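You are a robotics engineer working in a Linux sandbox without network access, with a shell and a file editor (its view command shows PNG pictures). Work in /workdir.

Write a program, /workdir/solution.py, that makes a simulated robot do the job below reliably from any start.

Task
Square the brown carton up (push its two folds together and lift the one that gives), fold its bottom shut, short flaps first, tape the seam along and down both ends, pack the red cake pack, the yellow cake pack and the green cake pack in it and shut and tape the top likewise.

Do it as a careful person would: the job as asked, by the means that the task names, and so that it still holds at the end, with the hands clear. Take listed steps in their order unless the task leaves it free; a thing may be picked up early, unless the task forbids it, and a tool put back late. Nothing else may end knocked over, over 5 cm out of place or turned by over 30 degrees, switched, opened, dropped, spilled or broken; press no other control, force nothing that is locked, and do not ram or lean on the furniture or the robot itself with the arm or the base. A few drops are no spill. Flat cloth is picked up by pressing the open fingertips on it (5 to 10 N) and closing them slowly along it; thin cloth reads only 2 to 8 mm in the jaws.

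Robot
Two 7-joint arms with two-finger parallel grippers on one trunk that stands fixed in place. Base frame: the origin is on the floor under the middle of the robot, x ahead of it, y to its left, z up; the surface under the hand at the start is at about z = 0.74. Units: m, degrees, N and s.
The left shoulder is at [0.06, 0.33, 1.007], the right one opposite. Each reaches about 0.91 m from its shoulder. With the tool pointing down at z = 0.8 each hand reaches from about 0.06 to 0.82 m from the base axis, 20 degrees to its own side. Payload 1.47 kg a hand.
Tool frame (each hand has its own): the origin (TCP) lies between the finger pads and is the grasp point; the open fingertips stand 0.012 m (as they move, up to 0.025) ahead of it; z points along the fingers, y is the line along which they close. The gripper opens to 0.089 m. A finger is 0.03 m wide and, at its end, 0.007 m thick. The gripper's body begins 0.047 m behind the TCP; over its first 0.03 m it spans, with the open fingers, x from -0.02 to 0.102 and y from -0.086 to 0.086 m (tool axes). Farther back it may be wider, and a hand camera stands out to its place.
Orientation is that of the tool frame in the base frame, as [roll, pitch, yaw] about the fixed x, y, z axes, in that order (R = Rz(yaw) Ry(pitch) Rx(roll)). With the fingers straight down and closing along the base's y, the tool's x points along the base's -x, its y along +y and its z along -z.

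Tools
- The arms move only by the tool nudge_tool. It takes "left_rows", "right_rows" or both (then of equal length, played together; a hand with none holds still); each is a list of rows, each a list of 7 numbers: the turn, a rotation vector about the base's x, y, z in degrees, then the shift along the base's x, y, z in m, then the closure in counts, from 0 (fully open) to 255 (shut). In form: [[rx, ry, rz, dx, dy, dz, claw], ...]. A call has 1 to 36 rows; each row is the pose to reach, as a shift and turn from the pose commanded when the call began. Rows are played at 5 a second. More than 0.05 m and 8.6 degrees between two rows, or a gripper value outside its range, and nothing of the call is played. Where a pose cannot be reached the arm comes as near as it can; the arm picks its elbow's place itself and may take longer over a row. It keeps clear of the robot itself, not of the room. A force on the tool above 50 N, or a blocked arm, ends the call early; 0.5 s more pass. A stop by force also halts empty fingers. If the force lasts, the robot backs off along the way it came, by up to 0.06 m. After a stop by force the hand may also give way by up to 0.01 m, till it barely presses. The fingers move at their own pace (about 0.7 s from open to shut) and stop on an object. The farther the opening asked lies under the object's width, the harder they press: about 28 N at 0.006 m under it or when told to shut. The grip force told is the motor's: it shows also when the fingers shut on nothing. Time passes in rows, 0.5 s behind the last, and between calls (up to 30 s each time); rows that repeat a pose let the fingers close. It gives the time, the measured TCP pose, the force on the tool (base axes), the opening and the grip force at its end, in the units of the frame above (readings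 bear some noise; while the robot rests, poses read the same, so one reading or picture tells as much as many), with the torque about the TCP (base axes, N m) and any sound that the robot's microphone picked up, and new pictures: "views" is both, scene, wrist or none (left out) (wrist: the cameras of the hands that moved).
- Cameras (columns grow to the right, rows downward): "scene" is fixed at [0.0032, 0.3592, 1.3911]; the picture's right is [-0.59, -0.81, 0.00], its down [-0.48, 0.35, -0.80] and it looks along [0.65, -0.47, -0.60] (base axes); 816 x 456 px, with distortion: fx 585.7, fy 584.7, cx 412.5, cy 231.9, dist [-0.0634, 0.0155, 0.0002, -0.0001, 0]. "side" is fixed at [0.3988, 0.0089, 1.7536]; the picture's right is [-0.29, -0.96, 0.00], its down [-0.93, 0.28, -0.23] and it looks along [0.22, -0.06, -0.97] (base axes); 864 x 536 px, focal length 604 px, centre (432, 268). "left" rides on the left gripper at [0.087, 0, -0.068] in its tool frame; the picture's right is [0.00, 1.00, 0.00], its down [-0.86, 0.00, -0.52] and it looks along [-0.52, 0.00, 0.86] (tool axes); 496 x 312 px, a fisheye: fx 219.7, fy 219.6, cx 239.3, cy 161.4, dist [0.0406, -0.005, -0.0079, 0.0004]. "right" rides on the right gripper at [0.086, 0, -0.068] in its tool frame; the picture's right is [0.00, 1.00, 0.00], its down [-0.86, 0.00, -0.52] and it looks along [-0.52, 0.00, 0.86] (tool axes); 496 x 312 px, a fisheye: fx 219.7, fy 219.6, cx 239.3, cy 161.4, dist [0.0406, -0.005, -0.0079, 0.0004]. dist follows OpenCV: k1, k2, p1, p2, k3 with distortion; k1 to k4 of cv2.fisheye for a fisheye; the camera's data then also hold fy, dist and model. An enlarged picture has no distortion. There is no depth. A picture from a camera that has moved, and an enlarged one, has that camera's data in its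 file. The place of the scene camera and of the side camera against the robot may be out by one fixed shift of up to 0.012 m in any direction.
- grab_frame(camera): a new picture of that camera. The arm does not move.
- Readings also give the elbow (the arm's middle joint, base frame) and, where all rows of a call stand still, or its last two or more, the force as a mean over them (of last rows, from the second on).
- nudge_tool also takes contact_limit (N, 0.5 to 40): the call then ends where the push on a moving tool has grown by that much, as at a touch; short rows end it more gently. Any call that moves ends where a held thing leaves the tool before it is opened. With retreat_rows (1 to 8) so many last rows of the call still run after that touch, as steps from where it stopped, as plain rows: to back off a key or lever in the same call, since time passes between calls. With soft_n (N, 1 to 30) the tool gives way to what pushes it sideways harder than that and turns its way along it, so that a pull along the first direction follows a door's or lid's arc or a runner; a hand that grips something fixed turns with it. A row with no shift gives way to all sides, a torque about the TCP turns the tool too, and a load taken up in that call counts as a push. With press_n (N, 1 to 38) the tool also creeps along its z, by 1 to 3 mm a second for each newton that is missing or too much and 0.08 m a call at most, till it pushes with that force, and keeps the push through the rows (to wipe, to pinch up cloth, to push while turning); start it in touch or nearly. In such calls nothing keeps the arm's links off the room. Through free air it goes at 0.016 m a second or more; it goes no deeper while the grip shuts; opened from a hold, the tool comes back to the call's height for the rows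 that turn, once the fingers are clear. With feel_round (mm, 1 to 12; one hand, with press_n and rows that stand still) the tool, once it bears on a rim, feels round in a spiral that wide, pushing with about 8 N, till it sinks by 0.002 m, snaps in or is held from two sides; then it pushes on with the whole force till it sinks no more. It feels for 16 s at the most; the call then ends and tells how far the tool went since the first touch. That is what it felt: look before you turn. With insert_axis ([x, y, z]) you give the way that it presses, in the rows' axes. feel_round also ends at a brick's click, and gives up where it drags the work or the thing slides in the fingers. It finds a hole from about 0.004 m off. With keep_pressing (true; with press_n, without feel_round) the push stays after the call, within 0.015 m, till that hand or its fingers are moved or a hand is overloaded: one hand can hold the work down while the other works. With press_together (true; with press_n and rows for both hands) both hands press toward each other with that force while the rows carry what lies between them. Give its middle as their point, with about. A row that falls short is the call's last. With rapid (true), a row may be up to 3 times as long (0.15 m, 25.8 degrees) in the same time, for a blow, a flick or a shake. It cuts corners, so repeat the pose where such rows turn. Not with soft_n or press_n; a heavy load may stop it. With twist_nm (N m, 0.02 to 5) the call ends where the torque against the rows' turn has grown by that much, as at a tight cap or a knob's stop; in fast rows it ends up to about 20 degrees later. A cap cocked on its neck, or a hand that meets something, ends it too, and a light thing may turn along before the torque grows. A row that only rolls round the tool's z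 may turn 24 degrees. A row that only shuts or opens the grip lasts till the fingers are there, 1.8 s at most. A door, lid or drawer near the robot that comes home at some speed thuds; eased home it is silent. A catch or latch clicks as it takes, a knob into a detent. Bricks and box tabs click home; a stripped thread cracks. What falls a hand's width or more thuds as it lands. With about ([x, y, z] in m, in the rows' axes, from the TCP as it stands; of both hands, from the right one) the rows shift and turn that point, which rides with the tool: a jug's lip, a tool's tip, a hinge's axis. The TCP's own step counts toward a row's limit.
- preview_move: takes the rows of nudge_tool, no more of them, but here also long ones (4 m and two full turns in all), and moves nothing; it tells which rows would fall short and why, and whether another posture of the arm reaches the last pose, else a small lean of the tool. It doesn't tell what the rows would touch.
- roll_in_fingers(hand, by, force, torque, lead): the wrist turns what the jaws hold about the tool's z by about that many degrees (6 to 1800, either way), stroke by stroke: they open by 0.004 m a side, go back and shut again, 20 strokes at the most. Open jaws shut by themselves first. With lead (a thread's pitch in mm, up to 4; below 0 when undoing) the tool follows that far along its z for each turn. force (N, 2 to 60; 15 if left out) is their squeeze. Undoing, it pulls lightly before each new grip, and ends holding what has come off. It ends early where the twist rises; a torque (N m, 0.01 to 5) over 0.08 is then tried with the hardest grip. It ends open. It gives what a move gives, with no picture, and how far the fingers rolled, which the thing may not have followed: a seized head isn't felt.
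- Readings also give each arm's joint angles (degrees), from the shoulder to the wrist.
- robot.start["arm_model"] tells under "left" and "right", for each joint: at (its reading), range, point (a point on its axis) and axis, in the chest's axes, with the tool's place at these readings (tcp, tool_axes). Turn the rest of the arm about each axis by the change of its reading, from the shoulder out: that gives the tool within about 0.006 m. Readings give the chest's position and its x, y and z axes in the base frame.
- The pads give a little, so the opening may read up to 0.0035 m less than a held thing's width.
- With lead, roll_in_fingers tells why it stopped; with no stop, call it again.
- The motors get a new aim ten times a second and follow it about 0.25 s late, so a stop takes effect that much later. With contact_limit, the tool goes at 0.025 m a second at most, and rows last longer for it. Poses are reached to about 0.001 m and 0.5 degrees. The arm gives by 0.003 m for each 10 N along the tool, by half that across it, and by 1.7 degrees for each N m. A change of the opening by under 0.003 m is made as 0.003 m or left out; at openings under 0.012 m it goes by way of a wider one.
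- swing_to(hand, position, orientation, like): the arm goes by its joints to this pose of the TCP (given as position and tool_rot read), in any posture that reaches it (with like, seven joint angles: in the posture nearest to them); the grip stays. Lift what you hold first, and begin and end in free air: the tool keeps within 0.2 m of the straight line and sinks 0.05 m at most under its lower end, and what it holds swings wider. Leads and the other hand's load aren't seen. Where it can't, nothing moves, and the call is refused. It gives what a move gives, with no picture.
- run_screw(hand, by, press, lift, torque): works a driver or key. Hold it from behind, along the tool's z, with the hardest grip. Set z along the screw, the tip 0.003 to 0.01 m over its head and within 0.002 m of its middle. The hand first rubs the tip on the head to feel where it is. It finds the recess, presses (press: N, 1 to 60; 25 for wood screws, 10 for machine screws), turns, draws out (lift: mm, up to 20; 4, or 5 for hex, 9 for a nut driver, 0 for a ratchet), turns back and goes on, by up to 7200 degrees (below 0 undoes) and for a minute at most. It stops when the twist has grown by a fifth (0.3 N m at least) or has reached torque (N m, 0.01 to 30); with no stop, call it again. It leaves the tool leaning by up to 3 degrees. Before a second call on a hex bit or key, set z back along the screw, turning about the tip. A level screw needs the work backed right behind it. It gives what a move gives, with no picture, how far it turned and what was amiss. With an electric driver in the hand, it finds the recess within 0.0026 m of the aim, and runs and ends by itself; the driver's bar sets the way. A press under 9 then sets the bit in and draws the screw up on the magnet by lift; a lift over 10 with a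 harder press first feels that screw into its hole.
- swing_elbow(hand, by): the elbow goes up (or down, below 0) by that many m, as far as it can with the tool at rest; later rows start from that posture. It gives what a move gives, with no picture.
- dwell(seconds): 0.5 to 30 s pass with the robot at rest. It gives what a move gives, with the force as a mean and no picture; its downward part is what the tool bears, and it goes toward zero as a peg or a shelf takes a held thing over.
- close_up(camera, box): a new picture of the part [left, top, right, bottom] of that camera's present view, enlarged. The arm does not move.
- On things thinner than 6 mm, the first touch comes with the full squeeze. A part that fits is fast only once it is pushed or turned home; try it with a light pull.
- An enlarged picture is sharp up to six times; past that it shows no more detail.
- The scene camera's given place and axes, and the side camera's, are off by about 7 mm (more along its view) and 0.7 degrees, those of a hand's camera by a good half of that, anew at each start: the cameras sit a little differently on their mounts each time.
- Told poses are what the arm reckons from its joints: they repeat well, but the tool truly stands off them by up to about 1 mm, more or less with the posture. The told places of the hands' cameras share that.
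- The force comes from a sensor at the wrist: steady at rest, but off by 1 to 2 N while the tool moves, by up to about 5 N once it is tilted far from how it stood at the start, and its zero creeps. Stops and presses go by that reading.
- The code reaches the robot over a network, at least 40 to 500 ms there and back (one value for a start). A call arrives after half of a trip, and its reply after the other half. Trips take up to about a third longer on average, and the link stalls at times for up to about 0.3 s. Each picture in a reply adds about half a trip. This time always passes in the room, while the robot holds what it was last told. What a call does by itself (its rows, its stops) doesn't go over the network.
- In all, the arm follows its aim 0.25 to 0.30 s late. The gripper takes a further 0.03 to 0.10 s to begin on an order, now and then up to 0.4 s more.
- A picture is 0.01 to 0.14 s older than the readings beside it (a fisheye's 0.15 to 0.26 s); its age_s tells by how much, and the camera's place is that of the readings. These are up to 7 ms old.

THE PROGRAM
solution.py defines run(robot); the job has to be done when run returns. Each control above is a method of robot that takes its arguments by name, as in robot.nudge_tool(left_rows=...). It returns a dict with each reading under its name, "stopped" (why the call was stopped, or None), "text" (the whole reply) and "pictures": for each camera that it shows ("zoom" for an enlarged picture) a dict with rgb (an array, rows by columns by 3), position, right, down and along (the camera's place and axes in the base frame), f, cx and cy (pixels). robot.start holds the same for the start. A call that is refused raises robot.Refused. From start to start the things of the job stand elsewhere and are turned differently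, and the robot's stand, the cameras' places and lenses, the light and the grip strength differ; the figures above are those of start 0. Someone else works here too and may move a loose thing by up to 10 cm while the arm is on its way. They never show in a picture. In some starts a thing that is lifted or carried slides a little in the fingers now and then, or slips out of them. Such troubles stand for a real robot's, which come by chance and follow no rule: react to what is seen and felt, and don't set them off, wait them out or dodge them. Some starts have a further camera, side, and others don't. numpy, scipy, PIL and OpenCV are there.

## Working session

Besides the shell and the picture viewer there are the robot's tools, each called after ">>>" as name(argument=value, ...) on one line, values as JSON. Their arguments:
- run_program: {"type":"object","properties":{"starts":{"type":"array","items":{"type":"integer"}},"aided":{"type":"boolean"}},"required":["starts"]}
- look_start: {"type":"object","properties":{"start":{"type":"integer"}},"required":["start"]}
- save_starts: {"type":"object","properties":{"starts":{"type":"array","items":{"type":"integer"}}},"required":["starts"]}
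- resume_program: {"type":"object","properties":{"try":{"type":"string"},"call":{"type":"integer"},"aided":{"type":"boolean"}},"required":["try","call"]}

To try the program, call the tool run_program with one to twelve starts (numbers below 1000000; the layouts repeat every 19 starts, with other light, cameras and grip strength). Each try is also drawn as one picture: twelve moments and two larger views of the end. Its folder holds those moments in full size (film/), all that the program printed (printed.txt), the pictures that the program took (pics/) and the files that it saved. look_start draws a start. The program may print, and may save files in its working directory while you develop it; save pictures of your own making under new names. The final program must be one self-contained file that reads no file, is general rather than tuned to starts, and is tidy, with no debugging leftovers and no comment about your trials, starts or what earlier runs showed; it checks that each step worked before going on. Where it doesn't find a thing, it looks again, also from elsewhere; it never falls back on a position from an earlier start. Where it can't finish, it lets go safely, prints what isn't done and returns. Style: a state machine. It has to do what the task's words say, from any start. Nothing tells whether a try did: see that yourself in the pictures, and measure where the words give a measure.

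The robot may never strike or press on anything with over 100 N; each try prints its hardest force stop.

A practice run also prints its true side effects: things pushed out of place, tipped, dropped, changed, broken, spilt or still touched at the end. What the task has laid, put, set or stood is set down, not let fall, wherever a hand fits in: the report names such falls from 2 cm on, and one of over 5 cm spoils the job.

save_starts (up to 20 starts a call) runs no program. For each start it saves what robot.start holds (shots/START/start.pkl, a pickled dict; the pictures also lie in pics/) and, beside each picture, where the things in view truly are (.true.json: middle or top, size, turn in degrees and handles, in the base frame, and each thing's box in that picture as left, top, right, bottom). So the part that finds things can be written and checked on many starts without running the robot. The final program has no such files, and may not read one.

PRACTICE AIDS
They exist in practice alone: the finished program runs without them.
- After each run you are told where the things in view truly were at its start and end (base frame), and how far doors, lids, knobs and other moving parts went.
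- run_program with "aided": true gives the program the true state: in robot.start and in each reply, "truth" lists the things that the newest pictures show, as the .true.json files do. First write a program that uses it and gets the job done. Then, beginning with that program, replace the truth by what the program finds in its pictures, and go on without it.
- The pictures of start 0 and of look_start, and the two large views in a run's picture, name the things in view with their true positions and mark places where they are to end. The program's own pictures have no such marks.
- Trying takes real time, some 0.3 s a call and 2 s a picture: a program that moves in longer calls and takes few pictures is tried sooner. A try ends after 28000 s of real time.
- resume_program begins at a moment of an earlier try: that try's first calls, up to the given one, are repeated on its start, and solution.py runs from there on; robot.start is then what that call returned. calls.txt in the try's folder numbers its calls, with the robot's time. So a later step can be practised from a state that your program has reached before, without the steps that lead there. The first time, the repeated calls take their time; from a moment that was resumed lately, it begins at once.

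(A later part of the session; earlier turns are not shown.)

```bash
cd /workdir && cat dev/base0.py dev/kin.py dev/room.py
```

```text
import numpy as np, json, cv2
from scipy.spatial.transform import Rotation as Rot
X,Y,Z=np.eye(3)
HANDS=('left','right')
def unit(v):
    v=np.asarray(v,float);return v/np.linalg.norm(v)
def frame(z,xhint):
    z=unit(z);x=np.array(xhint,float);x=unit(x-z*(x@z))
    return np.column_stack([x,np.cross(z,x),z])
def rot(axis,deg): return Rot.from_rotvec(unit(axis)*np.radians(deg)).as_matrix()
def heading(deg): return np.array([np.cos(np.radians(deg)),np.sin(np.radians(deg)),0.])
def project(pic,P):
    P=np.asarray(P,float); d=P-pic['position']
    x,y,z=d@pic['right'],d@pic['down'],d@pic['along']
    k=pic.get('dist')
    if pic.get('model')=='fisheye':
        r=np.hypot(x,y)+1e-12;t=np.arctan2(r,z);t2=t*t
        s=t*(1+t2*(k[0]+t2*(k[1]+t2*(k[2]+t2*k[3]))))/r;u,v=x*s,y*s
    else:
        z=np.where(z>1e-3,z,np.nan);u,v=x/z,y/z
        if k is not None:
            r2=u*u+v*v;s=1+r2*(k[0]+r2*(k[1]+r2*k[4]))
            u,v=u*s+2*k[2]*u*v+k[3]*(r2+2*u*u),v*s+k[2]*(r2+2*v*v)+2*k[3]*u*v
    return np.stack([u*pic['f']+pic['cx'],v*pic.get('fy',pic['f'])+pic['cy']],-1)
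_log=open('log.txt','w',buffering=1)
import builtins
def print(*a): builtins.print(*a,file=_log)
class Bot:
    def __init__(s,robot):
        s.r=robot;s.last=robot.start;s.cmd={};s.claw={};s.truth={};s.n=0;s.cams=dict(robot.start.get('pictures') or {})
        s.take(robot.start)
        for h in HANDS:
            s.cmd[h]=s.pose(h);s.claw[h]=int(np.clip(round((0.0888-s.last[h+'_width'])/0.0888*255),0,255))
    def take(s,r):
        if 'left_position' in r: s.last=r
        for t in r.get('truth') or []: s.truth[t['name'].replace('brown carton ','')]=t
        s.fresh=[t['name'].replace('brown carton ','') for t in r.get('truth') or []]
        for c,p in (r.get('pictures') or {}).items(): s.cams[c]=p
        return r
    def call(s,name,**k):
        s.n+=1
        return s.take(getattr(s.r,name)(**k))
    def pose(s,h):
        return np.array(s.last[h+'_position'],float),Rot.from_euler('xyz',s.last[h+'_tool_rot'],degrees=True).as_matrix()
    def swing(s,h,p,R,like=None):
        k={} if like is None else {'like':[float(v) for v in like]}
        r=s.call('swing_to',hand=h,position=[float(v) for v in p],orientation=[float(v) for v in Rot.from_matrix(R).as_euler('xyz',degrees=True)],**k)
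        s.cmd[h]=(np.array(p,float),R) if not r['stopped'] else s.pose(h)
        return r
    def path(s,left=None,right=None,v=0.15,w=35,**opt):
        """waypoints: (p,R,claw) with None = keep; both lists the same length"""
        ways={h:x for h,x in (('left',left),('right',right)) if x}
        cur={h:(*s.cmd[h],s.claw[h]) for h in ways};rows={h:[] for h in ways}
        for i in range(max(map(len,ways.values()))):
            tg={};n=1
            for h,x in ways.items():
                a=cur[h];b=list(x[min(i,len(x)-1)])+[None]*2
                b=[a[j] if b[j] is None else b[j] for j in range(3)];b[0]=np.array(b[0],float);tg[h]=b
                ang=np.degrees(Rot.from_matrix(b[1]@a[1].T).magnitude())
                n=max(n,int(np.ceil(np.linalg.norm(b[0]-a[0])/min(v/5,.048)-1e-6)),int(np.ceil(ang/min(w/5,8.3)-1e-6)))
            for h,b in tg.items():
                a=cur[h];rv=Rot.from_matrix(b[1]@a[1].T).as_rotvec()
                for j in range(1,n+1):
                    f=j/n;rows[h].append((a[0]+f*(b[0]-a[0]),Rot.from_rotvec(f*rv).as_matrix()@a[1],a[2]+f*(b[2]-a[2])))
                cur[h]=b
        N=len(next(iter(rows.values())))
        for i in range(0,N,36):
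            k={}
            for h in rows:
                p0,R0=s.cmd[h]
                k[h+'_rows']=[[*map(float,Rot.from_matrix(R@R0.T).as_rotvec(degrees=True)),*map(float,p-p0),int(round(c))] for p,R,c in rows[h][i:i+36]]
            r=s.call('nudge_tool',**k,**opt)
            for h in rows:
                p,R,c=rows[h][i:i+36][-1];s.claw[h]=int(round(c))
                short=[k for k in r if 'short' in k and h in k]
                if short: print('  SHORT',h,str(r[short[0]])[:120])
                s.cmd[h]=s.pose(h) if r['stopped'] or short or 'press_n' in opt or 'soft_n' in opt else (p,R)
                e=np.linalg.norm(s.pose(h)[0]-p)
                if e>.012 and not r['stopped']: print('  off',h,round(e,4),[k for k in r if k not in s.r.start])
            if r['stopped']:
                print('  stopped:',r['stopped'][:90]);break
        return r
    def go(s,h,p=None,R=None,c=None,**k): return s.path(**{h:[(p,R,c)]},**k)
    def shift(s,h,d,**k): return s.go(h,s.cmd[h][0]+np.array(d,float),**k)
    def grab(s,cam): return s.call('grab_frame',camera=cam)['pictures'][cam]
    def zoom(s,cam,pt,size,fresh=False):
        pic=s.grab(cam) if fresh or cam not in s.cams else s.cams[cam]
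        u=project(pic,pt);half=size/2/np.linalg.norm(np.array(pt)-pic['position'])*pic['f']
        H,W=pic['rgb'].shape[:2]
        b=[max(0,u[0]-half*W/H),max(0,u[1]-half),min(W,u[0]+half*W/H),min(H,u[1]+half)]
        try: return s.call('close_up',camera=cam,box=[int(x) for x in b])['pictures']['zoom']
        except s.r.Refused as e: print(e)
    def show(s,tag=''):
        r=s.last
        print(f"[{s.n}] {tag} t={r['time_s']}",*[f"{h[0].upper()} {r[h+'_position']} F{r[h+'_force']} w{r[h+'_width']} g{r[h+'_finger_force']}".replace(', ',',') for h in HANDS],r.get('heard') or '')
    def joints(s): print('    q',*[s.last[h+'_joint angles'] for h in HANDS])
    def state(s):
        T=s.truth;c=T.get('brown carton')
        print('    carton',c and (c['centre'],c['yaw'],c['tilt'],'*' if 'brown carton' in s.fresh else 'old'),' '.join(''.join(x[0] for x in n.split())+'='+str(T[n]['now']) for n in sorted(s.fresh) if 'now' in T[n] and (abs(T[n]['now'])>.5)))
def lean(d,deg): return unit(-Z*np.cos(np.radians(deg))-d*np.sin(np.radians(deg)))
def tcp(pt,R,loc): return pt-R@np.array(loc)
def _look(s,cam='side'): s.grab(cam);s.state()
Bot.look=_look
def _best(s,h,poses,pref=None,n=200):
    """posture at poses[0] that can follow all poses"""
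    a=s.arm[h];q=a.postures(*poses[0],n)
    if not len(q): print('no posture');return None
    E,M,Q=a.follow(poses,q)
    pts=a.fk(Q.reshape(-1,7))[2].reshape(len(poses),-1,7,3)
    low=np.minimum(pts[:,:,3,2].min(0)-.1,pts[:,:,5,2].min(0))
    now=np.array(s.last[h+'_joint angles'])
    sc=-1e4*np.maximum(E-.001,0)+np.minimum(M,25)+200*np.minimum(low,1.0)+30*pts[:,:,3,2].min(0)-.03*np.abs(q-now).max(1)
    i=np.argmax(sc);print('  best',h,q[i].round(0),'err',E[i].round(4),'margin',M[i].round(0),'elbow z',pts[:,i,3,2].min().round(2),'wrist z',pts[:,i,5,2].min().round(2))
    return q[i]
Bot.best=_best
def arms(b): b.arm={h:Arm(b.r.start if 'arm_model' in b.r.start else MODEL,h) for h in HANDS}
def _preview(s,**ways):
    k={}
    for h,x in ways.items():
        p0,R0=s.cmd[h]
        k[h+'_rows']=[[*map(float,Rot.from_matrix(R@R0.T).as_rotvec(degrees=True)),*map(float,p-p0),s.claw[h]] for p,R in x]
    r=s.r.preview_move(**k);print('  preview',r['text'][:600],{a:v for a,v in r.items() if a not in('text','pictures','truth')});return r
Bot.preview=_preview
class Arm:
    """Batch kinematics of one arm in the base frame; angles in degrees."""
    def __init__(s,start,h):
        m=start['arm_model'][h];A=np.array(start['chest axes'],float).T;o=np.array(start['chest position'],float)
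        s.at=np.array(m['at'],float);s.lo,s.hi=np.array(m['range'],float).T
        s.pt=np.array(m['point'])@A.T+o;s.ax=np.array(m['axis'])@A.T;s.ax/=np.linalg.norm(s.ax,axis=1)[:,None]
        s.p0=A@m['tcp']+o;s.R0=Rot.from_matrix(A@np.array(m['tool_axes'],float).T).as_matrix()
        s.K=np.array([np.cross(np.eye(3),a) for a in s.ax]);s.K2=s.K@s.K
    def fk(s,q):
        q=np.radians(np.atleast_2d(q)-s.at);n=len(q)
        R=np.tile(np.eye(3),(n,1,1));t=np.zeros((n,3));pts=np.empty((n,7,3));axs=np.empty((n,7,3))
        for i in range(7):
            pts[:,i]=R@s.pt[i]+t;axs[:,i]=R@s.ax[i]
            R=R@(np.eye(3)+np.sin(q[:,i,None,None])*s.K[i]+(1-np.cos(q[:,i,None,None]))*s.K2[i])
            t=pts[:,i]-R@s.pt[i]
        return R@s.p0+t,R@s.R0,pts,axs
    def ik(s,p,R,q,steps=40,margin=3):
        q=np.array(np.atleast_2d(q),float)
        for k in range(steps+1):
            pp,RR,pts,axs=s.fk(q)
            e=np.hstack([p-pp,.25*Rot.from_matrix(R@RR.transpose(0,2,1)).as_rotvec()])
            err=np.linalg.norm(e,axis=1)
            if k==steps or err.max()<2e-4: break
            J=np.concatenate([np.cross(axs,pp[:,None]-pts),.25*axs],2).transpose(0,2,1)
            free=np.ones_like(q)
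            for _ in range(2):
                Jf=J*free[:,None,:]
                d=(Jf.transpose(0,2,1)@np.linalg.solve(Jf@Jf.transpose(0,2,1)+(1e-5+.05*err**2)[:,None,None]*np.eye(6),e[...,None]))[...,0]
                free=free*~(((q<=s.lo+margin)&(d<0))|((q>=s.hi-margin)&(d>0)))
            d*=np.minimum(1,.5/np.maximum(np.abs(d).max(1),1e-9))[:,None]
            q=np.clip(q+np.degrees(d),s.lo+margin,s.hi-margin)
        return q,err
    def postures(s,p,R,n=150,seed=0):
        q,err=s.ik(p,R,np.random.default_rng(seed).uniform(s.lo,s.hi,(n,7))*[1,.7,1,.9,1,.8,1],60)
        return q[err<1e-3]
    def follow(s,poses,q):
        """track poses from postures q: worst error, least joint margin, all postures"""
        Q=[];E=0
        for p,R in poses:
            q,err=s.ik(p,R,q,8);Q.append(q);E=np.maximum(E,err)
        Q=np.array(Q)
        return E,np.minimum(Q-s.lo,s.hi-Q).min((0,2)),Q
MODEL={'arm_model': {'left': {'at': [105.64, -29.66, -76.3, 115.69, -29.92, 74.36, -139.89], 'range': [[-175.0, 175.0], [-116.0, 118.0], [-175.0, 175.0], [-3.0, 181.0], [-175.0, 175.0], [-95.0, 178.0], [-175.0, 175.0]], 'point': [[0.06, 0.33, 0.0], [0.06, 0.33, 0.0], [0.0991, 0.4696, 0.2546], [0.1453, 0.4455, 0.2608], [0.436, 0.2505, 0.2326], [0.436, 0.2505, 0.2326], [0.4939, 0.2015, 0.1355]], 'axis': [[0.0, 0.0, -1.0], [0.963, -0.2696, 0.0], [-0.1334, -0.4765, -0.869], [0.4558, 0.7491, -0.4807], [-0.7352, 0.6213, 0.271], [0.6453, 0.764, -0.0007], [0.0016, -0.0003, 1.0]], 'slides': [False, False, False, False, False, False, False], 'tcp': [0.4937, 0.2015, -0.0143], 'tool_axes': [[-1.0, 0.0013, 0.0016], [0.0013, 1.0, 0.0003], [-0.0016, 0.0003, -1.0]]}, 'right': {'at': [80.32, -32.34, -47.17, 121.86, -23.36, 82.08, -138.5], 'range': [[-175.0, 175.0], [-116.0, 118.0], [-175.0, 175.0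], [-3.0, 181.0], [-175.0, 175.0], [-95.0, 178.0], [-175.0, 175.0]], 'point': [[0.06, -0.33, 0.0], [0.06, -0.33, 0.0], [0.0336, -0.4845, 0.2476], [0.0767, -0.4613, 0.2666], [0.3589, -0.2537, 0.2902], [0.3589, -0.2537, 0.2902], [0.4161, -0.2034, 0.1932]], 'axis': [[0.0, 0.0, 1.0], [-0.9858, 0.1682, 0.0], [-0.09, -0.5273, 0.8449], [-0.566, 0.7251, 0.3923], [0.7435, 0.6545, -0.1371], [-0.6608, 0.7505, -0.0005], [0.0009, 0.0001, -1.0]], 'slides': [False, False, False, False, False, False, False], 'tcp': [0.4162, -0.2034, 0.0434], 'tool_axes': [[-1.0, 0.0024, -0.0009], [0.0024, 1.0, 0.0001], [0.0009, 0.0001, -1.0]]}}, 'chest position': [0.0001, -0.0002, 1.0069], 'chest axes': [[1.0, -0.0002, 0.0], [0.0002, 1.0, 0.0], [0.0, 0.0, 1.0]]}
TABLE=.74
def width_of(c): return max(0.,.0888-.000346*c)
def tip_of(c): return np.interp(c,[0,95,140,255],[.012,.022,.0245,.0245])
def hand_balls(c):
    """(x,y,z,r) in the tool frame; the first 6 are the fingers"""
    w=width_of(c)/2;t=tip_of(c)
    yk=np.interp(w,[0,.028,.044],[.036,.061,.070]);bk=np.interp(w,[0,.028,.044],[.052,.057,.068])
    B=[(x,s*(w+.003),t-.008,.008) for x in (-.007,.007) for s in (-1,1)]+[(0,s*(w+.002),t-.035,.015) for s in (-1,1)]
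    B+=[(0,s*yk,-bk,.018) for s in (-1,1)]+[(0,s*(w+yk)/2,-.035,.015) for s in (-1,1)]
    B+=[(0,s*(.053-r),-b,r) for b,r in ((.068,.022),(.098,.029),(.13,.035)) for s in (-1,0,1)]
    B+=[(0,0,-b,.043) for b in (.17,.21,.25)]+[(-.034,0,-.1,.025),(.087,0,-.068,.023),(.058,0,-.105,.018)]
    return np.array(B)
def balls(arm,q,c,held=None):
    p,R,pts,axs=arm.fk(q);B=hand_balls(c)
    if held is not None: B=np.vstack([B,held])
    S,E,W=pts[:,1],pts[:,3],pts[:,5]
    link=[(W,.062),(W+.25*(E-W),.052),(W+.5*(E-W),.055),(W+.75*(E-W),.065),(E,.075),((E+S)/2,.075),((W+p-.247*R[:,:,2])/2,.05)]
    P=np.concatenate([p[:,None]+B[None,:,:3]@R.transpose(0,2,1),np.stack([x for x,_ in link],1)],1)
    return P,np.r_[B[:,3],[r for _,r in link]]
def box(c,R,size,round=0.): return np.array(c,float),np.array(R,float),np.array(size,float)/2,round
def gap(P,r,boxes):
    d=np.full(P.shape[:-1],1.)
    for c,R,half,round in boxes:
        e=np.abs((P-c)@R)-half
        d=np.minimum(d,np.linalg.norm(np.maximum(e,0),axis=-1)+np.minimum(e.max(-1),0)-round)
    return d-r
FIXED=[box([.5,0,.37],np.eye(3),[1.6,2.4,.74])]
def seeds(h):
    return np.array([[j1,j2,j3,j4,j5,j6,j7] for j1,j2,j3,j4,j5,j6 in ((30,10,0,100,0,70),(70,-25,-45,115,-20,80),(-20,35,35,95,-25,70),(60,35,-35,95,25,70),(0,10,0,120,80,70),(60,0,0,130,-80,70),(20,-10,40,130,-90,70)) for j7 in (-125,0,125)],float)
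def rate(b,h,cands,boxes,touch=(),held=None,start=None,verbose=True):
    """cands: equally long lists of (p,R,claw); returns scores, start postures, all postures"""
    arm=b.arm[h];q0=seeds(h) if start is None else np.atleast_2d(start);m=len(q0);n=len(cands)
    q=np.tile(q0,(n,1));Q=[];err=0;clear=1.;joint=99.;reach=1.
    for k in range(len(cands[0])):
        p=np.repeat([c[k][0] for c in cands],m,0);R=np.repeat([c[k][1] for c in cands],m,0)
        q,e=arm.ik(p,R,q,6 if k else 30);Q.append(q);err=np.maximum(err,e)
        P,r=balls(arm,q,cands[0][k][2],held)
        d=gap(P,r,boxes);d[:,:6]+=.02
        t=touch[k] if len(touch) else ()
        if len(t): d[:,6:]=np.minimum(d[:,6:],gap(P[:,6:],r[6:],t)+.01)
        clear=np.minimum(clear,d.min(1))
        joint=np.minimum(joint,np.minimum(np.minimum(q-arm.lo,arm.hi-q).min(1),np.abs(q[:,5])+5))
        reach=np.minimum(reach,np.minimum(.649-np.linalg.norm(P[:,-7]-arm.pt[1],axis=1),np.minimum(P[:,-3,0]+.04,P[:,-3,2]-1.04)))
    Q=np.array(Q)
    parts=np.stack([clear/.03,(joint-3)/20,reach/.04,1-err/.002],1)
    score=np.minimum(parts,1).min(1)+.1*np.minimum(parts,1.5).sum(1)+.2*(arm.fk(Q[0])[2][:,3,2]-1.2)
    j=score.reshape(n,m).argmax(1)+m*np.arange(n)
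    b.parts=parts[j]
    return score[j],Q[:,j].transpose(1,0,2)
def choose(b,h,options,make,boxes,**k):
    cands=[make(*o) for o in options];s,Q=rate(b,h,cands,boxes,**k);i=int(s.argmax())
    print('  choose',h,options[i],'score',s[i].round(2),'clear/joint/reach/err',b.parts[i].round(2),Q[i,0].round(0),Q[i,-1].round(0))
    if b.parts[i][0]<.8:
        w=(1,)
        for j,q in enumerate(Q[i]):
            P,r=balls(b.arm[h],q,cands[i][j][2],k.get('held'))
            for n,x in enumerate(boxes):
                d=gap(P,r,[x])[0];d[:6]+=.02;w=min(w,(d.min().round(3),'pose',j,'ball',int(d.argmin()),'box',n))
            for n,x in enumerate(k['touch'][j] if 'touch' in k else []):
                d=gap(P,r,[x])[0]+.01;d[:6]=1;w=min(w,(d.min().round(3),'pose',j,'ball',int(d.argmin()),'touch',n))
        print('    tight',w)
    return cands[i],Q[i],options[i]
def joints(b,h): return np.array(b.last[h+'_joint angles'],float)
def other(h): return 'left' if h=='right' else 'right'
def swing_q(b,h,q,depth=0):
    p,R,_,_=b.arm[h].fk(q)
    try: b.swing(h,p[0],R[0],q)
    except b.r.Refused as e:
        print('  refused',depth,q.round(0),e)
        if depth>2: raise
        swing_q(b,h,(joints(b,h)+q)/2,depth+1);swing_q(b,h,q,depth+1)
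def travel(b,h,q,claw,boxes,held=None):
    """go to posture q through free air"""
    arm=b.arm[h];p,R,_,_=arm.fk(q);p,R=p[0],R[0];o=other(h)
    Po,ro=balls(b.arm[o],joints(b,o),b.claw[o])
    def free(qa,qb):
        P,r=balls(arm,np.linspace(qa,qb,25),min(claw,b.claw[h]),held)
        d=np.minimum(gap(P,r,boxes),(np.linalg.norm(P[:,:,None]-Po[0],axis=-1)-ro).min(-1)-r).min(1)
        return (d-np.minimum(.04,np.linspace(d[0],d[-1],25)-.01)).min()
    p0,R0=b.cmd[h];q0=joints(b,h);own=unit([-.3,.5 if h=='left' else -.5,0]);best=None
    for ua in (0,.06,.12,.2):
        for ub in (0,.06,.12,.2):
            qa,ea=arm.ik(p0+ua*(Z+own),R0,q0);qb,eb=arm.ik(p+ub*(Z+own),R,q)
            if max(ea[0],eb[0])>.001: continue
            v=min(free(qa[0],qb[0]),free(q0,qa[0]),free(qb[0],q),0)*30-ua-ub
            if best is None or v>best[0]: best=(v,ua,ub,qb[0])
    v,ua,ub,qb=best
    if v<-ua-ub-1e-9: print('  travel tight',h,round((v+ua+ub)/30,3))
    if ua: b.go(h,p0+ua*(Z+own),v=.24)
    swing_q(b,h,qb)
    if ub or claw!=b.claw[h]: b.go(h,p,R,claw,v=.24)
    e=np.abs(joints(b,h)-q).max()
    if e>10: print('  posture off',h,joints(b,h),q.round(0))
def yawR(d): return rot(Z,d)
def room(b,gun=True):
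    B=list(FIXED)
    for n,t in b.truth.items():
        if 'pack' in n or n=='leaflet' or (gun and n=='blue tape gun'): B.append(box(t['centre'],yawR(t['yaw']),t['size']))
    return B
def carton_boxes(C,R,bottom=(0,0),top=(0,0)):
    """R columns: length, top, back; flap angles (short,long)"""
    B=[box(C,R,[.216,.0944,.166])]
    for sy,(a,c) in ((-1,bottom),(1,top)):
        for s in (-1,1):
            F=R@rot(Z,s*sy*a);B.append(box(C+R@[s*.1065,sy*.0417,0]+F@[0,sy*.0405,0],F,[.003,.081,.154]))
            F=R@rot(X,-s*sy*c);B.append(box(C+R@[0,sy*.0457,s*.0815]+F@[0,sy*.0405,0],F,[.21,.081,.003]))
    return B
def true_carton(b,cams=('side','scene')):
    T={}
    for c in cams:
        b.grab(c);T.update({n:b.truth[n] for n in b.fresh})
    ang=lambda n:np.radians(b.truth[n]['now'])
    th=[np.radians(T[n]['now']) for n in ('left wall','right wall') if n in T]+[np.pi-ang(n) for n in ('back wall',) if n in T];th=th[0]
    d=.08*np.array([np.cos(th),0,np.sin(th)]);M={'brown carton':-d-.0015*Z,'back wall':d+.0015*Z,'left wall':-.1065*X,'right wall':.1065*X}
    for w,c,n,hy in (('front',M['brown carton'],Z,.0457),('back',M['back wall'],-Z,.0457),('left',M['left wall'],np.cross(Y,d/.08),.0417),('right',M['right wall'],-np.cross(Y,d/.08),.0417)):
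        for e,s in (('bottom',-1),('top',1)):
            k=f'{w} {e} flap'
            if k in T: M[k]=c+s*hy*Y+.0407*(s*Y*np.cos(ang(k))+n*np.sin(ang(k)))
    ks=[k for k in M if k in T];A=np.array([M[k] for k in ks]);Bq=np.array([T[k]['centre'] for k in ks])
    r,res=Rot.align_vectors(Bq-Bq.mean(0),A-A.mean(0));R=r.as_matrix();C=Bq.mean(0)-R@A.mean(0)
    up=R[:,np.abs(R[2]).argmax()]
    print('    true C',C.round(4),'yaw %.1f'%np.degrees(np.arctan2(R[1,0],R[0,0])),'top',R[:,1].round(2),'tilt %.1f'%np.degrees(np.arccos(min(1,abs(up[2])))),'th %.1f'%np.degrees(th),' '.join(''.join(x[0] for x in n.split())+'='+str(T[n]['now']) for n in sorted(T) if 'flap' in n and abs(T[n]['now'])>.5))
    return C,R
def rest_height(R): return np.abs(R[2])@[.108,.1267,.083]
def roll(b,C,R,turn,C1,yaw1,rest1,boxes,bottom=(0,0),squeeze=.005,grip=(0,0,0)):
    """squeeze the end walls, turn about the length axis by turn, and set down at C1"""
    ex=R[:,0]*(1 if R[1,0]<0 else -1);yaw0=np.degrees(np.arctan2(ex[1],ex[0]));cl=85
    C1=np.array([C1[0],C1[1],TABLE+rest1]);hi=TABLE+.175
    def at(f,z):
        c=C+f*(C1-C);c[2]=z;return c,rot(Z,f*(yaw1-yaw0))@rot(ex,f*turn)
    way=[at(0,C[2]),at(0,C[2]+.02)]+[at(f,np.interp(f,[0,.3,.7,1],[C[2]+.02,hi,hi,C1[2]+.025])) for f in np.linspace(.1,1,10)]+[at(1,C1[2]+.008),at(1,C1[2]-.001)]
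    gaps=[(0,.04),(0,.012)]+[(i,-squeeze) for i in range(len(way))]+[(-1,.012),(-1,.04)]
    touch=[carton_boxes(way[i][0],way[i][1]@R,bottom) for i,_ in gaps]
    plan={}
    for h,s in (('left',-1),('right',1)):
        def make(gam,r0,cam):
            t=rot(ex,r0*np.sign(-turn))@Z;z=-s*ex*np.cos(np.radians(gam))-t*np.sin(np.radians(gam));T=frame(z,cam*t)
            pt=s*ex*.108+t*.008+R@grip
            return [(way[i][0]+way[i][1]@(tcp(pt,T,[cam*.015,0,tip_of(cl)])+s*ex*g),way[i][1]@T,cl) for i,g in gaps]
        plan[h]=choose(b,h,[(g,r,c) for g in (25,35,45,55) for r in (15,30,45,60,75) for c in (-1,1)],make,boxes,touch=touch)
    for h in HANDS: travel(b,h,plan[h][1][0],cl,boxes+touch[0])
    L,Rr=plan['left'][0],plan['right'][0]
    b.path(left=L[1:2],right=Rr[1:2]);b.path(left=L[2:3],right=Rr[2:3],v=.03);b.show('squeezed')
    b.path(left=L[3:8],right=Rr[3:8],v=.1,w=25);b.show('mid');true_carton(b,('scene',))
    b.path(left=L[8:-3],right=Rr[8:-3],v=.1,w=25);b.show('above');true_carton(b,('scene',))
    b.path(left=L[-3:-2],right=Rr[-3:-2],v=.02);b.show('down');b.joints()
    b.path(left=L[-2:-1],right=Rr[-2:-1],v=.03);b.path(left=L[-1:],right=Rr[-1:])
```

```bash
cd /workdir && cat dev/sq.py dev/e12.py dev/e13.py dev/fold.py dev/e14.py dev/e16.py dev/gun.py dev/e17.py dev/e18.py dev/e19.py dev/e20.py dev/e21.py dev/e22.py
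```

```text
locL=[-.015,0,.0245];locR=[.015,0,.0245]
def open_carton(b,upto=90):
    c=b.truth['brown carton'];ex=heading(c['yaw']);ey=np.cross(Z,ex);o=np.array([*c['centre'][:2],0.74])
    P=lambda x,y,z:o+x*ex+y*ey+z*Z
    RL=frame(lean(-ex,7),-ex);RR=frame(lean(ex,12),-ex);cl=140
    b.swing('right',tcp(P(.28,0,.12),RR,locR),RR)
    b.swing('left',tcp(P(-.12,0,.12),RL,locL),RL)
    b.path(left=[(tcp(P(-.118,0,.10),RL,locL),RL,cl),(tcp(P(-.111,0,.012),RL,locL),RL,cl)],right=[(tcp(P(.28,0,.10),RR,locR),RR,cl),(tcp(P(.273,0,.015),RR,locR),RR,cl)])
    b.shift('left',-Z*.02,v=.01,contact_limit=3);zl=b.pose('left')[0][2]
    b.shift('right',-Z*.02,v=.01,contact_limit=3);zr=b.pose('right')[0][2]
    pl=tcp(P(-.111,0,0),RL,locL);pl[2]=zl+.0003
    pr=tcp(P(.273,0,0),RR,locR);pr[2]=zr+.003
    b.path(left=[(pl,RL),(pl+ex*.006,RL),(pl+ex*.012,),(pl+ex*.021,)],right=[(pr,RR),(pr-ex*.008,RR),(pr-ex*.012,),(pr-ex*.019+Z*.02,)],v=.02);b.show('buckle');b.look('scene')
    def poses(th):
        t=np.radians(th)
        over=np.interp(th,[10,20,30,45,60],[1,.8,.55,.25,0.15])
        RL=frame(lean(-ex,np.interp(th,[55,90],[7,22])),-ex)
        RR=frame(lean(ex,np.interp(th,[10,45,90],[12,20,25])),-ex)
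        h=np.interp(th,[55,90],[.002,.0105])
        pr=P(.105+.16*np.cos(t)-.010*over,0,.002+.16*np.sin(t))
        return (tcp(P(-.105+.013*over,0,h),RL,locL),RL),(tcp(pr,RR,locR),RR)
    ps=[poses(t) for t in range(15,upto+1,5)];b.path(left=[p[0] for p in ps],right=[p[1] for p in ps],v=.08);b.show('up');b.look('scene')
    return P,ex,poses
def run(robot):
    b=Bot(robot);arms(b);b.claw={'left':140,'right':140}
    ex=heading(-116);ey=np.cross(Z,ex);o=np.array([.583,-.170,.74])
    P=lambda x,y,z:o+x*ex+y*ey+z*Z
    RL=frame(lean(-ex,33),-ex)
    def L(th,d):
        t=np.radians(th)
        return tcp(P(-.03+(.16-d)*np.cos(t),0,.006+(.16-d)*np.sin(t)),RL,[.015,0,.0245]),RL
    p,R=L(93,-.03);b.shift('left',-ex*.03+Z*.02);b.shift('left',-ex*.02+Z*.10);b.go('left',p-ex*.13,R);b.joints();b.preview(left=[(p+ex*d,R) for d in np.arange(-.1,.11,.01)]);b.path(left=[L(93,-.03),L(93,-.01)]);b.show()
    b.path(left=[L(93,.003),L(93,.003)],v=.02);b.show();b.look('scene')
    b.shift('right',Z*.01+ex*.01,v=.03);b.shift('right',Z*.08+ex*.1);b.show();b.look('right')
    for top in (130,140,150,160):
        b.path(left=[L(t,.003) for t in range(95,top+1,5)],v=.08);b.show(top);b.look('right')
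        b.call('dwell',seconds=2);b.show()
        b.path(left=[L(t,.003) for t in range(top-5,94,-5)],v=.08);b.show('back');b.look('right')
        b.path(left=[L(95,-.03)],v=.03);b.look('right')
        b.call('dwell',seconds=10);b.look('right')
        th=b.truth['left wall']['now'] if 'left wall' in b.fresh else 180-b.truth['back wall']['now']
        if th>88 or th<60: break
        c=b.truth['brown carton'];ex=heading(c['yaw']);ey=np.cross(Z,ex);o=np.array([*c['centre'][:2],0.74])
        b.path(left=[L(th,-.02)]);b.path(left=[L(th,.003)]+[L(t,.003) for t in np.linspace(th,95,6)],v=.03);b.show('again');b.look('right')
    b.call('dwell',seconds=30);b.look('right');b.look('scene')
def run(robot):
    b=Bot(robot);arms(b);b.claw={'left':140,'right':140}
    b.truth['blue tape gun']=dict(centre=[.66,-.52,.769],yaw=0,size=[.307,.125,.058])
    b.truth['leaflet']=dict(centre=[.95,-.13,.87],yaw=-90,size=[.42,.193,.265])
    C,R=true_carton(b)
    roll(b,C,R,-90,[.52,-.15],-75,.1267,room(b))
    true_carton(b);b.call('dwell',seconds=5);true_carton(b)
def on_plane(pt,m,T,c):
    """TCP that puts the fingertips' end, centred over pt, against the plane through pt with normal m"""
    w=width_of(c)/2+.007
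    return pt+m*(.015*abs(m@T[:,0])+w*abs(m@T[:,1]))-T[:,2]*tip_of(c)
def flap_pose(H,n,a,r,T,c,off=0):
    t=np.radians(a);u=Z*np.cos(t)+n*np.sin(t);m=-n*np.cos(t)+Z*np.sin(t)
    return on_plane(H+r*u+m*(.0015+off),m,T,c),T,c
def upright(C,R):
    ex=R[:,0]*(1 if R[1,0]<0 else -1);ex[2]=0;ex=unit(ex);ec=np.cross(Z,ex)
    return ex,ec,np.column_stack([ex,Z,-ec])
def tilt_to(d1,a1,d2,a2): return unit(-Z-d1*np.tan(np.radians(a1))-d2*np.tan(np.radians(a2)))
def hand_boxes(b,h,q,c):
    P,r=balls(b.arm[h],q,c);return [box(p,np.eye(3),[0,0,0],x) for p,x in zip(P[0],r)]
def edge_pose(H,n,a,T,c):
    t=np.radians(a);u=Z*np.cos(t)+n*np.sin(t)
    face=flap_pose(H,n,a,.062,T,c)[0]
    edge=H+u*(.081-np.interp(a,[0,25,45],[.004,.004,.002]))-T[:,2]*tip_of(c)
    f=np.interp(a,[40,65],[0,1])
    return edge*(1-f)+face*f,T,c
def long_flaps(b,C,R):
    ex,ec,U=upright(C,R);top=C+Z*.0457;B=room(b)
    def hold(lx,lc,cam,dc):
        T=frame(tilt_to(ex,lx,ec,lc),cam*ec);T=frame(T[:,2],cam*np.cross(T[:,2],ex)*np.sign(np.cross(T[:,2],ex)@ec))
        p=top+ec*dc-T[:,2]*tip_of(0)-Z*(.05*np.sin(np.radians(lx)))
        return [(p-T[:,2]*d,T,0) for d in (.1,.05,-.008)]
    open_=carton_boxes(C,U,(0,0),(115,0))[1:];sweep=[carton_boxes(C,U,(0,0),(115,a))[8] for a in (30,60,90)]
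    H,Q,_=choose(b,'right',[(lx,lc,cam,dc) for lx in (0,8) for lc in (0,8,16) for cam in (-1,1) for dc in (.025,.035,.045)],hold,B,touch=[open_,open_,open_+sweep])
    qh=Q[-1]
    angles=[0,0,10,20,30,40,50,60,70,80,90]
    def fold(lc,lx,dx):
        T=frame(tilt_to(-ec,lc,-ex,lx),-ec);T=frame(T[:,2],-np.cross(T[:,2],ex)*np.sign(np.cross(T[:,2],ex)@ec))
        P=[edge_pose(top-ec*.0815+ex*dx,ec,a,T,255) for a in angles];P[0]=(P[0][0]+Z*.025,T,255);return P
    F,Qf,_=choose(b,'left',[(lc,lx,dx) for lc in (20,30,40) for lx in (0,10,20) for dx in (0,-.03,-.06)],fold,B+hand_boxes(b,'right',qh,0),touch=[open_[:7]+carton_boxes(C,U,(0,0),(100,a))[8:] for a in angles])
    now=carton_boxes(C,U,(0,0),(60,0))
    travel(b,'left',Qf[0],255,B+now);travel(b,'right',Q[0],0,B+now)
    b.path(right=H[1:],v=.08);b.show('hold');true_carton(b)
    b.path(left=F[1:2],v=.04);b.show('edge');true_carton(b,('scene',))
    for i in (2,4,6,8):
        b.path(left=F[i:i+2],v=.06);b.show(angles[i+1]);true_carton(b,('scene',))
    p,T,_=F[-1];b.path(left=[F[-1],(p-Z*.005,)],v=.04);b.show('pin');true_carton(b,('scene',))
    b.path(right=H[1::-1]);b.show('out');C,R=true_carton(b);ex,ec,U=upright(C,R);top=C+Z*.0457
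    angles=[-15,0,15,30,45,60,75,90]
    def push(lc,lx,cam,dx):
        T=frame(tilt_to(ec,lc,ex,lx),rot(Z,cam)@ec)
        return [flap_pose(top+ec*.0815+ex*dx,-ec,a,.064,T,225) for a in angles]
    G,Qg,_=choose(b,'right',[(lc,lx,cam,dx) for lc in (5,15,25) for lx in (0,15,30) for cam in (0,-45,-90,-135,180) for dx in (.02,.05)],push,B+hand_boxes(b,'left',joints(b,'left'),255),touch=[carton_boxes(C,U,(0,0),(90,max(a,0)+8)) for a in angles])
    travel(b,'right',Qg[0],225,B+carton_boxes(C,U,(0,0),(90,0)))
    for i in (1,3,5):
        b.path(right=G[i:i+2],v=.06);b.show(angles[i+1]);true_carton(b,('scene',))
    b.path(right=[G[-1],(G[-1][0]-Z*.004,)],v=.04);b.show('shut');true_carton(b)
    b.call('dwell',seconds=20);b.show()
    b.path(left=[(p+Z*.07-ec*.05,),(p+Z*.12-ec*.08-ex*.1,)],right=[(G[-1][0]+Z*.07+ec*.03,),(G[-1][0]+Z*.12+ex*.12,)],v=.1);true_carton(b)
def scene0(b):
    b.truth.setdefault('blue tape gun',dict(centre=[.66,-.52,.769],yaw=0,size=[.307,.125,.058]))
    b.truth.setdefault('leaflet',dict(centre=[.95,-.13,.87],yaw=-90,size=[.42,.193,.265]))
def scene0(b):
    b.truth.setdefault('blue tape gun',dict(centre=[.66,-.52,.769],yaw=0,size=[.307,.125,.058]))
    b.truth.setdefault('leaflet',dict(centre=[.95,-.13,.87],yaw=-90,size=[.42,.193,.265]))
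def short_plan(b,C,R,angles):
    ex,ec,U=upright(C,R);cl=225;plan={}
    for h,s in (('left',-1),('right',1)):
        n=-s*ex;H=C+s*ex*.1065+Z*.0417
        def at(l0,l1,cam,dc,a):
            T=frame(lean(-n,np.interp(a,[60,130],[l0,l1])),rot(Z,cam)@-n)
            return flap_pose(H+ec*dc,n,a,.062,T,cl)
        touch=[carton_boxes(C,U,(0,0),(min(a,179)+8,0))+[box(C+Z*.3,U,[.002,.6,.6])] for a in angles]
        for t in touch: t[0]=box(C+s*ex*.1065,U,[.003,.085,.166])
        _,Q,o=choose(b,h,[(l0,l1,cam,dc) for l0 in (20,30,40) for l1 in (10,20,30) for cam in (0,-30,30,-60,60,90,-90) for dc in (0,-.025,.025)],lambda *o:[at(*o,a) for a in angles],room(b),touch=touch)
        plan[h]=(Q,[at(*o,a) for a in range(-20,171,5)])
    return plan,lambda h,a:plan[h][1][(a+20)//5]
def run(robot):
    b=Bot(robot);arms(b);scene0(b)
    C,R=true_carton(b)
    plan,at=short_plan(b,C,R,[-15,0,30,60,90,110,130])
    for h in HANDS: travel(b,h,plan[h][0][0],225,room(b)+carton_boxes(C,R))
    def both(angles,**k): b.path(left=[at('left',a) for a in angles],right=[at('right',a) for a in angles],**k)
    for top,wait in ((45,0),(90,0),(120,0),(120,0),(120,20),(135,0),(150,0)):
        both(range(-10,top-29,10),v=.1);b.show(top-30);true_carton(b,('side',))
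        both([top-20,top-10,top,top,top],v=.1);b.show(top);true_carton(b,('side',))
        if wait: b.call('dwell',seconds=wait);b.show('waited')
        both(range(top-10,-11,-10),v=.1);C,R=true_carton(b,('side',))
    b.call('dwell',seconds=20);true_carton(b)
def run(robot):
    b=Bot(robot);arms(b);scene0(b);b.claw={'left':255,'right':225}
    C,R=true_carton(b);ex,ec,U=upright(C,R);top=C+Z*.0472;d=-ex
    K=carton_boxes(C,U,(0,0),(90,50));grip=grip_of(25,-1);held=gun_balls(*grip)
    pick_gun(b,grip,room(b)+K)
    B=room(b,False)
    P,Q,_=choose(b,'right',[(0,)],lambda _:[hand_at(top,d,*w,grip) for w in [(-.17,.05,95)]+WAY],B)
    travel(b,'right',Q[0],255,B+K,held);b.joints();true_gun(b);b.show();print(b.last['right_torque'])
    L,QL=hold_seam(b,top,d,.065,B)
    travel(b,'left',QL[0],95,B+K);b.path(left=L[1:],v=.06);b.show('held');true_carton(b)
    b.path(right=[hand_at(top,d,-.15,-.045,95,grip),hand_at(top,d,-.135,-.045,95,grip)],v=.08);b.show();true_gun(b);b.joints()
    b.zoom('right',top-d*.12-Z*.03,.2);b.zoom('side',top-d*.12,.3,True);b.zoom('scene',top-d*.1,.35,True)
ROLLER=np.array([.140,-.049,0]);HANDLE_V=-.0175
def grip_of(tau,cam):
    """tool pose in the gun's frame"""
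    t=np.radians(tau);T=frame([np.sin(t),0,-np.cos(t)],cam*np.array([np.cos(t),0,np.sin(t)]))
    return np.array([-.047-.015*np.cos(t)-.024*max(0,np.sin(t)),HANDLE_V,.001]),T
GUN=[(.033,.01,0,.056),(.14,-.049,.013,.016),(.14,-.049,-.013,.016),(.105,-.03,0,.028)]+[(u,HANDLE_V,0,.018) for u in (-.14,-.11)]
def gun_balls(g,T): B=np.array(GUN);return np.column_stack([(B[:,:3]-g)@T,B[:,3]])
def gun_at(roller,d,phi):
    t=np.radians(phi);u=-d*np.cos(t)-Z*np.sin(t);v=-d*np.sin(t)+Z*np.cos(t);G=np.column_stack([u,v,np.cross(u,v)])
    return roller-G@ROLLER,G
def hand_at(top,d,s,z,phi,grip,c=255):
    o,G=gun_at(top+d*s+Z*z,d,phi);return o+G@grip[0],G@grip[1],c
WAY=[(-.15,-.045,95),(-.12,-.045,95),(-.12,0,90),(-.108,.012,85),(-.03,.012,70),(.05,.012,45),(.108,.012,35),(.12,0,35),(.12,-.06,35),(.125,-.06,60),(.16,-.04,60)]
def true_gun(b,cams=('right',)):
    for c in cams:
        b.grab(c)
        if 'blue tape gun' in b.fresh: t=b.truth['blue tape gun'];print('    gun',{k:v for k,v in t.items() if k not in('box','name')});return t
    print('    gun unseen')
def pick_gun(b,grip,B):
    travel(b,'right',choose(b,'right',[(0,)],lambda _:[(np.array([.56,-.52,.95]),frame(-Z,-Y),0)],B)[1][0],0,B)
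    t=true_gun(b,('right','side','scene'));o=np.array(t['centre']);G=yawR(t['yaw'])
    p,T=o+G@grip[0],G@grip[1]
    P,Q,_=choose(b,'right',[(0,)],lambda _:[(p+Z*z,T,60) for z in (.1,.05,0)],FIXED)
    travel(b,'right',Q[0],60,B);b.path(right=P[1:],v=.08);b.show('at gun')
    b.go('right',c=255);b.go('right',c=255);b.show('shut');true_gun(b)
    b.shift('right',Z*.02,v=.04);b.show('lift');b.shift('right',Z*.2,v=.1);b.show('up');print(b.last['right_torque']);true_gun(b)
    return o,G
def hold_seam(b,top,d,s,B,extra=()):
    def mk(l,cam):
        T=frame(lean(d,l),cam*d)
        return [(on_plane(top+d*s+Z*z,Z,T,95),T,95) for z in (.085,.04,-.008)]
    P,Q,_=choose(b,'left',[(l,c) for l in (15,25,35) for c in (-1,1)],mk,B+list(extra))
    return P,Q
def held_grip(b,t):
    """tool pose in the gun's frame from the truth"""
    p,T=b.pose('right');c=(np.array(t['centre'])-p)@T;h=(np.array(t['handles'][0])-p)@T
    v=T.T@(T[:,1]*np.sign(c[1]-h[1]));u=c-h;u[1]=0;u=unit(u);G=np.column_stack([u,v,np.cross(u,v)])
    g=-c@G;print('    grip',g.round(4),'tau %.1f'%np.degrees(np.arctan2(G[2,0],-G[2,2])),'in tool',c.round(4),h.round(4));return g,G.T
class Taper:
    def __init__(s,b,top,d,grip):
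        s.b,s.top,s.d,s.grip=b,top,d,grip;s.w=np.cross(Z,d);s.F0=np.array([-.8,.4,-3.5])
    def rep(s,tag='',look=()):
        b,d,w=s.b,s.d,s.w
        r=b.last;p,T=b.pose('right');G=T@s.grip[1].T;ro=p+G@(ROLLER-s.grip[0])-s.top;F=np.array(r['right_force'])-s.F0;Fl=np.array(r['left_force'])
        print(f"[{b.n}] {tag} roller",(1000*np.array([ro@d,ro@w,ro[2]])).round(1),'F',np.array([F@d,F@w,F[2]]).round(1),'L',np.array([Fl@d,Fl@w,Fl[2]]).round(1),'w',r['right_width'],r.get('heard') or '',r['stopped'] or '')
        for c in look:
            if c=='true': true_carton(b,('side',))
            else: b.zoom(c,s.top+ro,.2,True)
    def mv(s,*W,v=.03,look=()):
        s.b.path(right=[hand_at(s.top,s.d,*x,s.grip) for x in W],v=v,w=20);s.rep(W[-1],look)
def held_grip(b,t):
    """tool pose in the gun's frame from the truth"""
    p,T=b.pose('right');c=(np.array(t['centre'])-p)@T;h=(np.array(t['handles'][0])-p)@T
    v=T.T@(T[:,1]*np.sign(c[1]-h[1]));u=c-h;u[1]=0;u=unit(u);G=np.column_stack([u,v,np.cross(u,v)])
    g=-c@G;print('    grip',g.round(4),'tau %.1f'%np.degrees(np.arctan2(G[2,0],-G[2,2])),'in tool',c.round(4),h.round(4));return g,G.T
def run(robot):
    b=Bot(robot);arms(b);scene0(b);b.claw={'left':255,'right':225}
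    C,R=true_carton(b);ex,ec,U=upright(C,R);top=C+Z*.0472;d=-ex
    K=carton_boxes(C,U,(0,0),(90,50));grip=grip_of(48,1);held=gun_balls(*grip)
    pick_gun(b,grip,room(b)+K)
    held_grip(b,true_gun(b));b.call('dwell',seconds=5);grip=held_grip(b,true_gun(b))
    B=room(b,False)
    P,Q,_=choose(b,'right',[(0,)],lambda _:[hand_at(top,d,*w,grip) for w in [(-.17,.05,95)]+WAY],B)
    travel(b,'right',Q[0],255,B+K,held);b.joints();grip=held_grip(b,true_gun(b));b.show();print(b.last['right_torque'])
    L,QL=hold_seam(b,top,d,.065,B)
    travel(b,'left',QL[0],95,B+K);b.path(left=L[1:],v=.06);b.show('held');true_carton(b)
    b.path(right=[hand_at(top,d,-.15,-.045,95,grip),hand_at(top,d,-.135,-.045,95,grip)],v=.08);b.show();held_grip(b,true_gun(b));b.joints()
    b.zoom('right',top-d*.12-Z*.03,.2);b.zoom('side',top-d*.12,.3,True);b.zoom('scene',top-d*.1,.35,True)
def run(robot):
    b=Bot(robot);arms(b);scene0(b);b.claw={'left':255,'right':255}
    C,R=true_carton(b);ex,ec,U=upright(C,R);top=C+Z*.0472;d=-ex
    K=carton_boxes(C,U,(0,0),(90,50));grip=grip_of(48,1);held=gun_balls(*grip)
    grip=held_grip(b,true_gun(b))
    B=room(b,False)
    P,Q,_=choose(b,'right',[(0,)],lambda _:[hand_at(top,d,*w,grip) for w in [(-.17,.05,95)]+WAY],B)
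    travel(b,'right',Q[0],255,B+K,held);b.joints();grip=held_grip(b,true_gun(b));b.show();print(b.last['right_torque'])
    L,QL=hold_seam(b,top,d,.065,B)
    travel(b,'left',QL[0],95,B+K);b.path(left=L[1:],v=.06);b.show('held');true_carton(b)
    b.path(right=[hand_at(top,d,-.15,-.045,95,grip),hand_at(top,d,-.135,-.045,95,grip)],v=.08);b.show();held_grip(b,true_gun(b));b.joints()
    b.zoom('left',top-d*.12-Z*.0,.2,True);b.zoom('side',top-d*.12,.3,True);b.zoom('scene',top-d*.1,.35,True)
def run(robot):
    b=Bot(robot);arms(b);scene0(b);b.claw={'left':95,'right':255}
    b.cmd['left']=(b.cmd['left'][0]-Z*.004,b.cmd['left'][1])
    C,R=true_carton(b,('side',));ex,ec,U=upright(C,R);top=C+Z*.0472;d=-ex
    grip=held_grip(b,true_gun(b));w=np.cross(Z,d)
    def rep(tag,look=False):
        r=b.last;p,T=b.pose('right');G=T@grip[1].T;ro=p+G@(ROLLER-grip[0])-top;F=np.array(r['right_force'])-F0;Fl=np.array(r['left_force'])
        print(f"[{b.n}] {tag} roller s,w,z",(1000*np.array([ro@d,ro@w,ro[2]])).round(1),'F',np.array([F@d,F@w,F[2]]).round(1),'L',np.array([Fl@d,Fl@w,Fl[2]]).round(1),'w',r['right_width'],r['right_finger_force'],r.get('sound') or '',r['stopped'] or '')
        if look: true_carton(b,('side',));b.zoom('side',top+ro,.16);b.zoom('left',top+ro,.15,True)
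    b.call('dwell',seconds=.5);F0=np.array(b.last['right_force']);rep('start')
    def mv(*W,v=.03): b.path(right=[hand_at(top,d,*x,grip) for x in W],v=v,w=20)
    for s in (-.124,-.120,-.117,-.114): mv((s,-.045,95));rep(s)
    rep('pressed',True)
    for z in (-.035,-.02,-.005): mv((-.115,z,95));rep(z)
    rep('up',True)
    mv((-.115,0,93),(-.113,.005,92),(-.108,.008,90));rep('corner')
    mv((-.095,.008,88));rep('');mv((-.07,.008,82));rep('',True);mv((-.05,.008,78));rep('',True)
    held_grip(b,true_gun(b));print(b.last['text'])
def run(robot):
    b=Bot(robot);arms(b);scene0(b);b.claw={'left':95,'right':255}
    C,R=true_carton(b,('side',));ex,ec,U=upright(C,R);top=C+Z*.0472;d=-ex
    grip=held_grip(b,true_gun(b));t=Taper(b,top,d,grip)
    b.cmd['right']=hand_at(top,d,-.05,.008,78,grip)[:2]
    b.shift('left',Z*.03+d*.02,v=.05);t.rep('left off',('true','left'))
    b.swing('left',[.42,.42,1.05],frame(-Z,X));t.rep('left away',('true',))
    t.mv((0,.010,65));t.mv((.05,.010,52));t.mv((.09,.010,42),look=('true','scene'))
    t.mv((.105,.011,40));t.mv((.113,.010,40));t.mv((.119,.003,40),look=('true',));t.mv((.120,-.01,40),look=('true','scene'))
    t.mv((.120,-.025,40));t.mv((.120,-.05,40),look=('true','scene'))
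    for phi in (50,56,62,68,75): t.mv((.121,-.05,phi),look=('true',))
    t.rep('',('scene','side'))
    t.mv((.15,-.05,75),look=('true','scene'))
def run(robot):
    b=Bot(robot);arms(b);scene0(b);b.claw={'left':95,'right':255}
    C,R=true_carton(b,('side',));ex,ec,U=upright(C,R);top=C+Z*.0472;d=-ex
    grip=held_grip(b,true_gun(b));t=Taper(b,top,d,grip)
    b.cmd['right']=hand_at(top,d,-.05,.008,78,grip)[:2]
    t.mv((-.02,.010,100));t.mv((0,.011,120));t.mv((0,.011,130),look=('left',))
    for phi in (135,139,143,147,151): t.mv((0,.011,phi),look=('left',) if phi in(143,151) else ())
    t.mv((.02,.011,151),look=('left',))
    t.mv((.0,.06,130),look=('left','side'))
def run(robot):
    b=Bot(robot);arms(b);scene0(b);b.claw={'left':95,'right':255}
    C,R=true_carton(b,('side',));ex,ec,U=upright(C,R);top=C+Z*.0472;d=-ex
    grip=held_grip(b,true_gun(b));t=Taper(b,top,d,grip)
    t.mv((-.03,.07,110),look=('left',));t.mv((-.04,.10,100),look=('left',));t.mv((-.05,.14,95),look=('left',));t.mv((-.08,.17,95),look=('left',))
    t.mv((-.16,.17,95),look=('left',));t.mv((-.26,.17,95),look=('left','side','true'))
```

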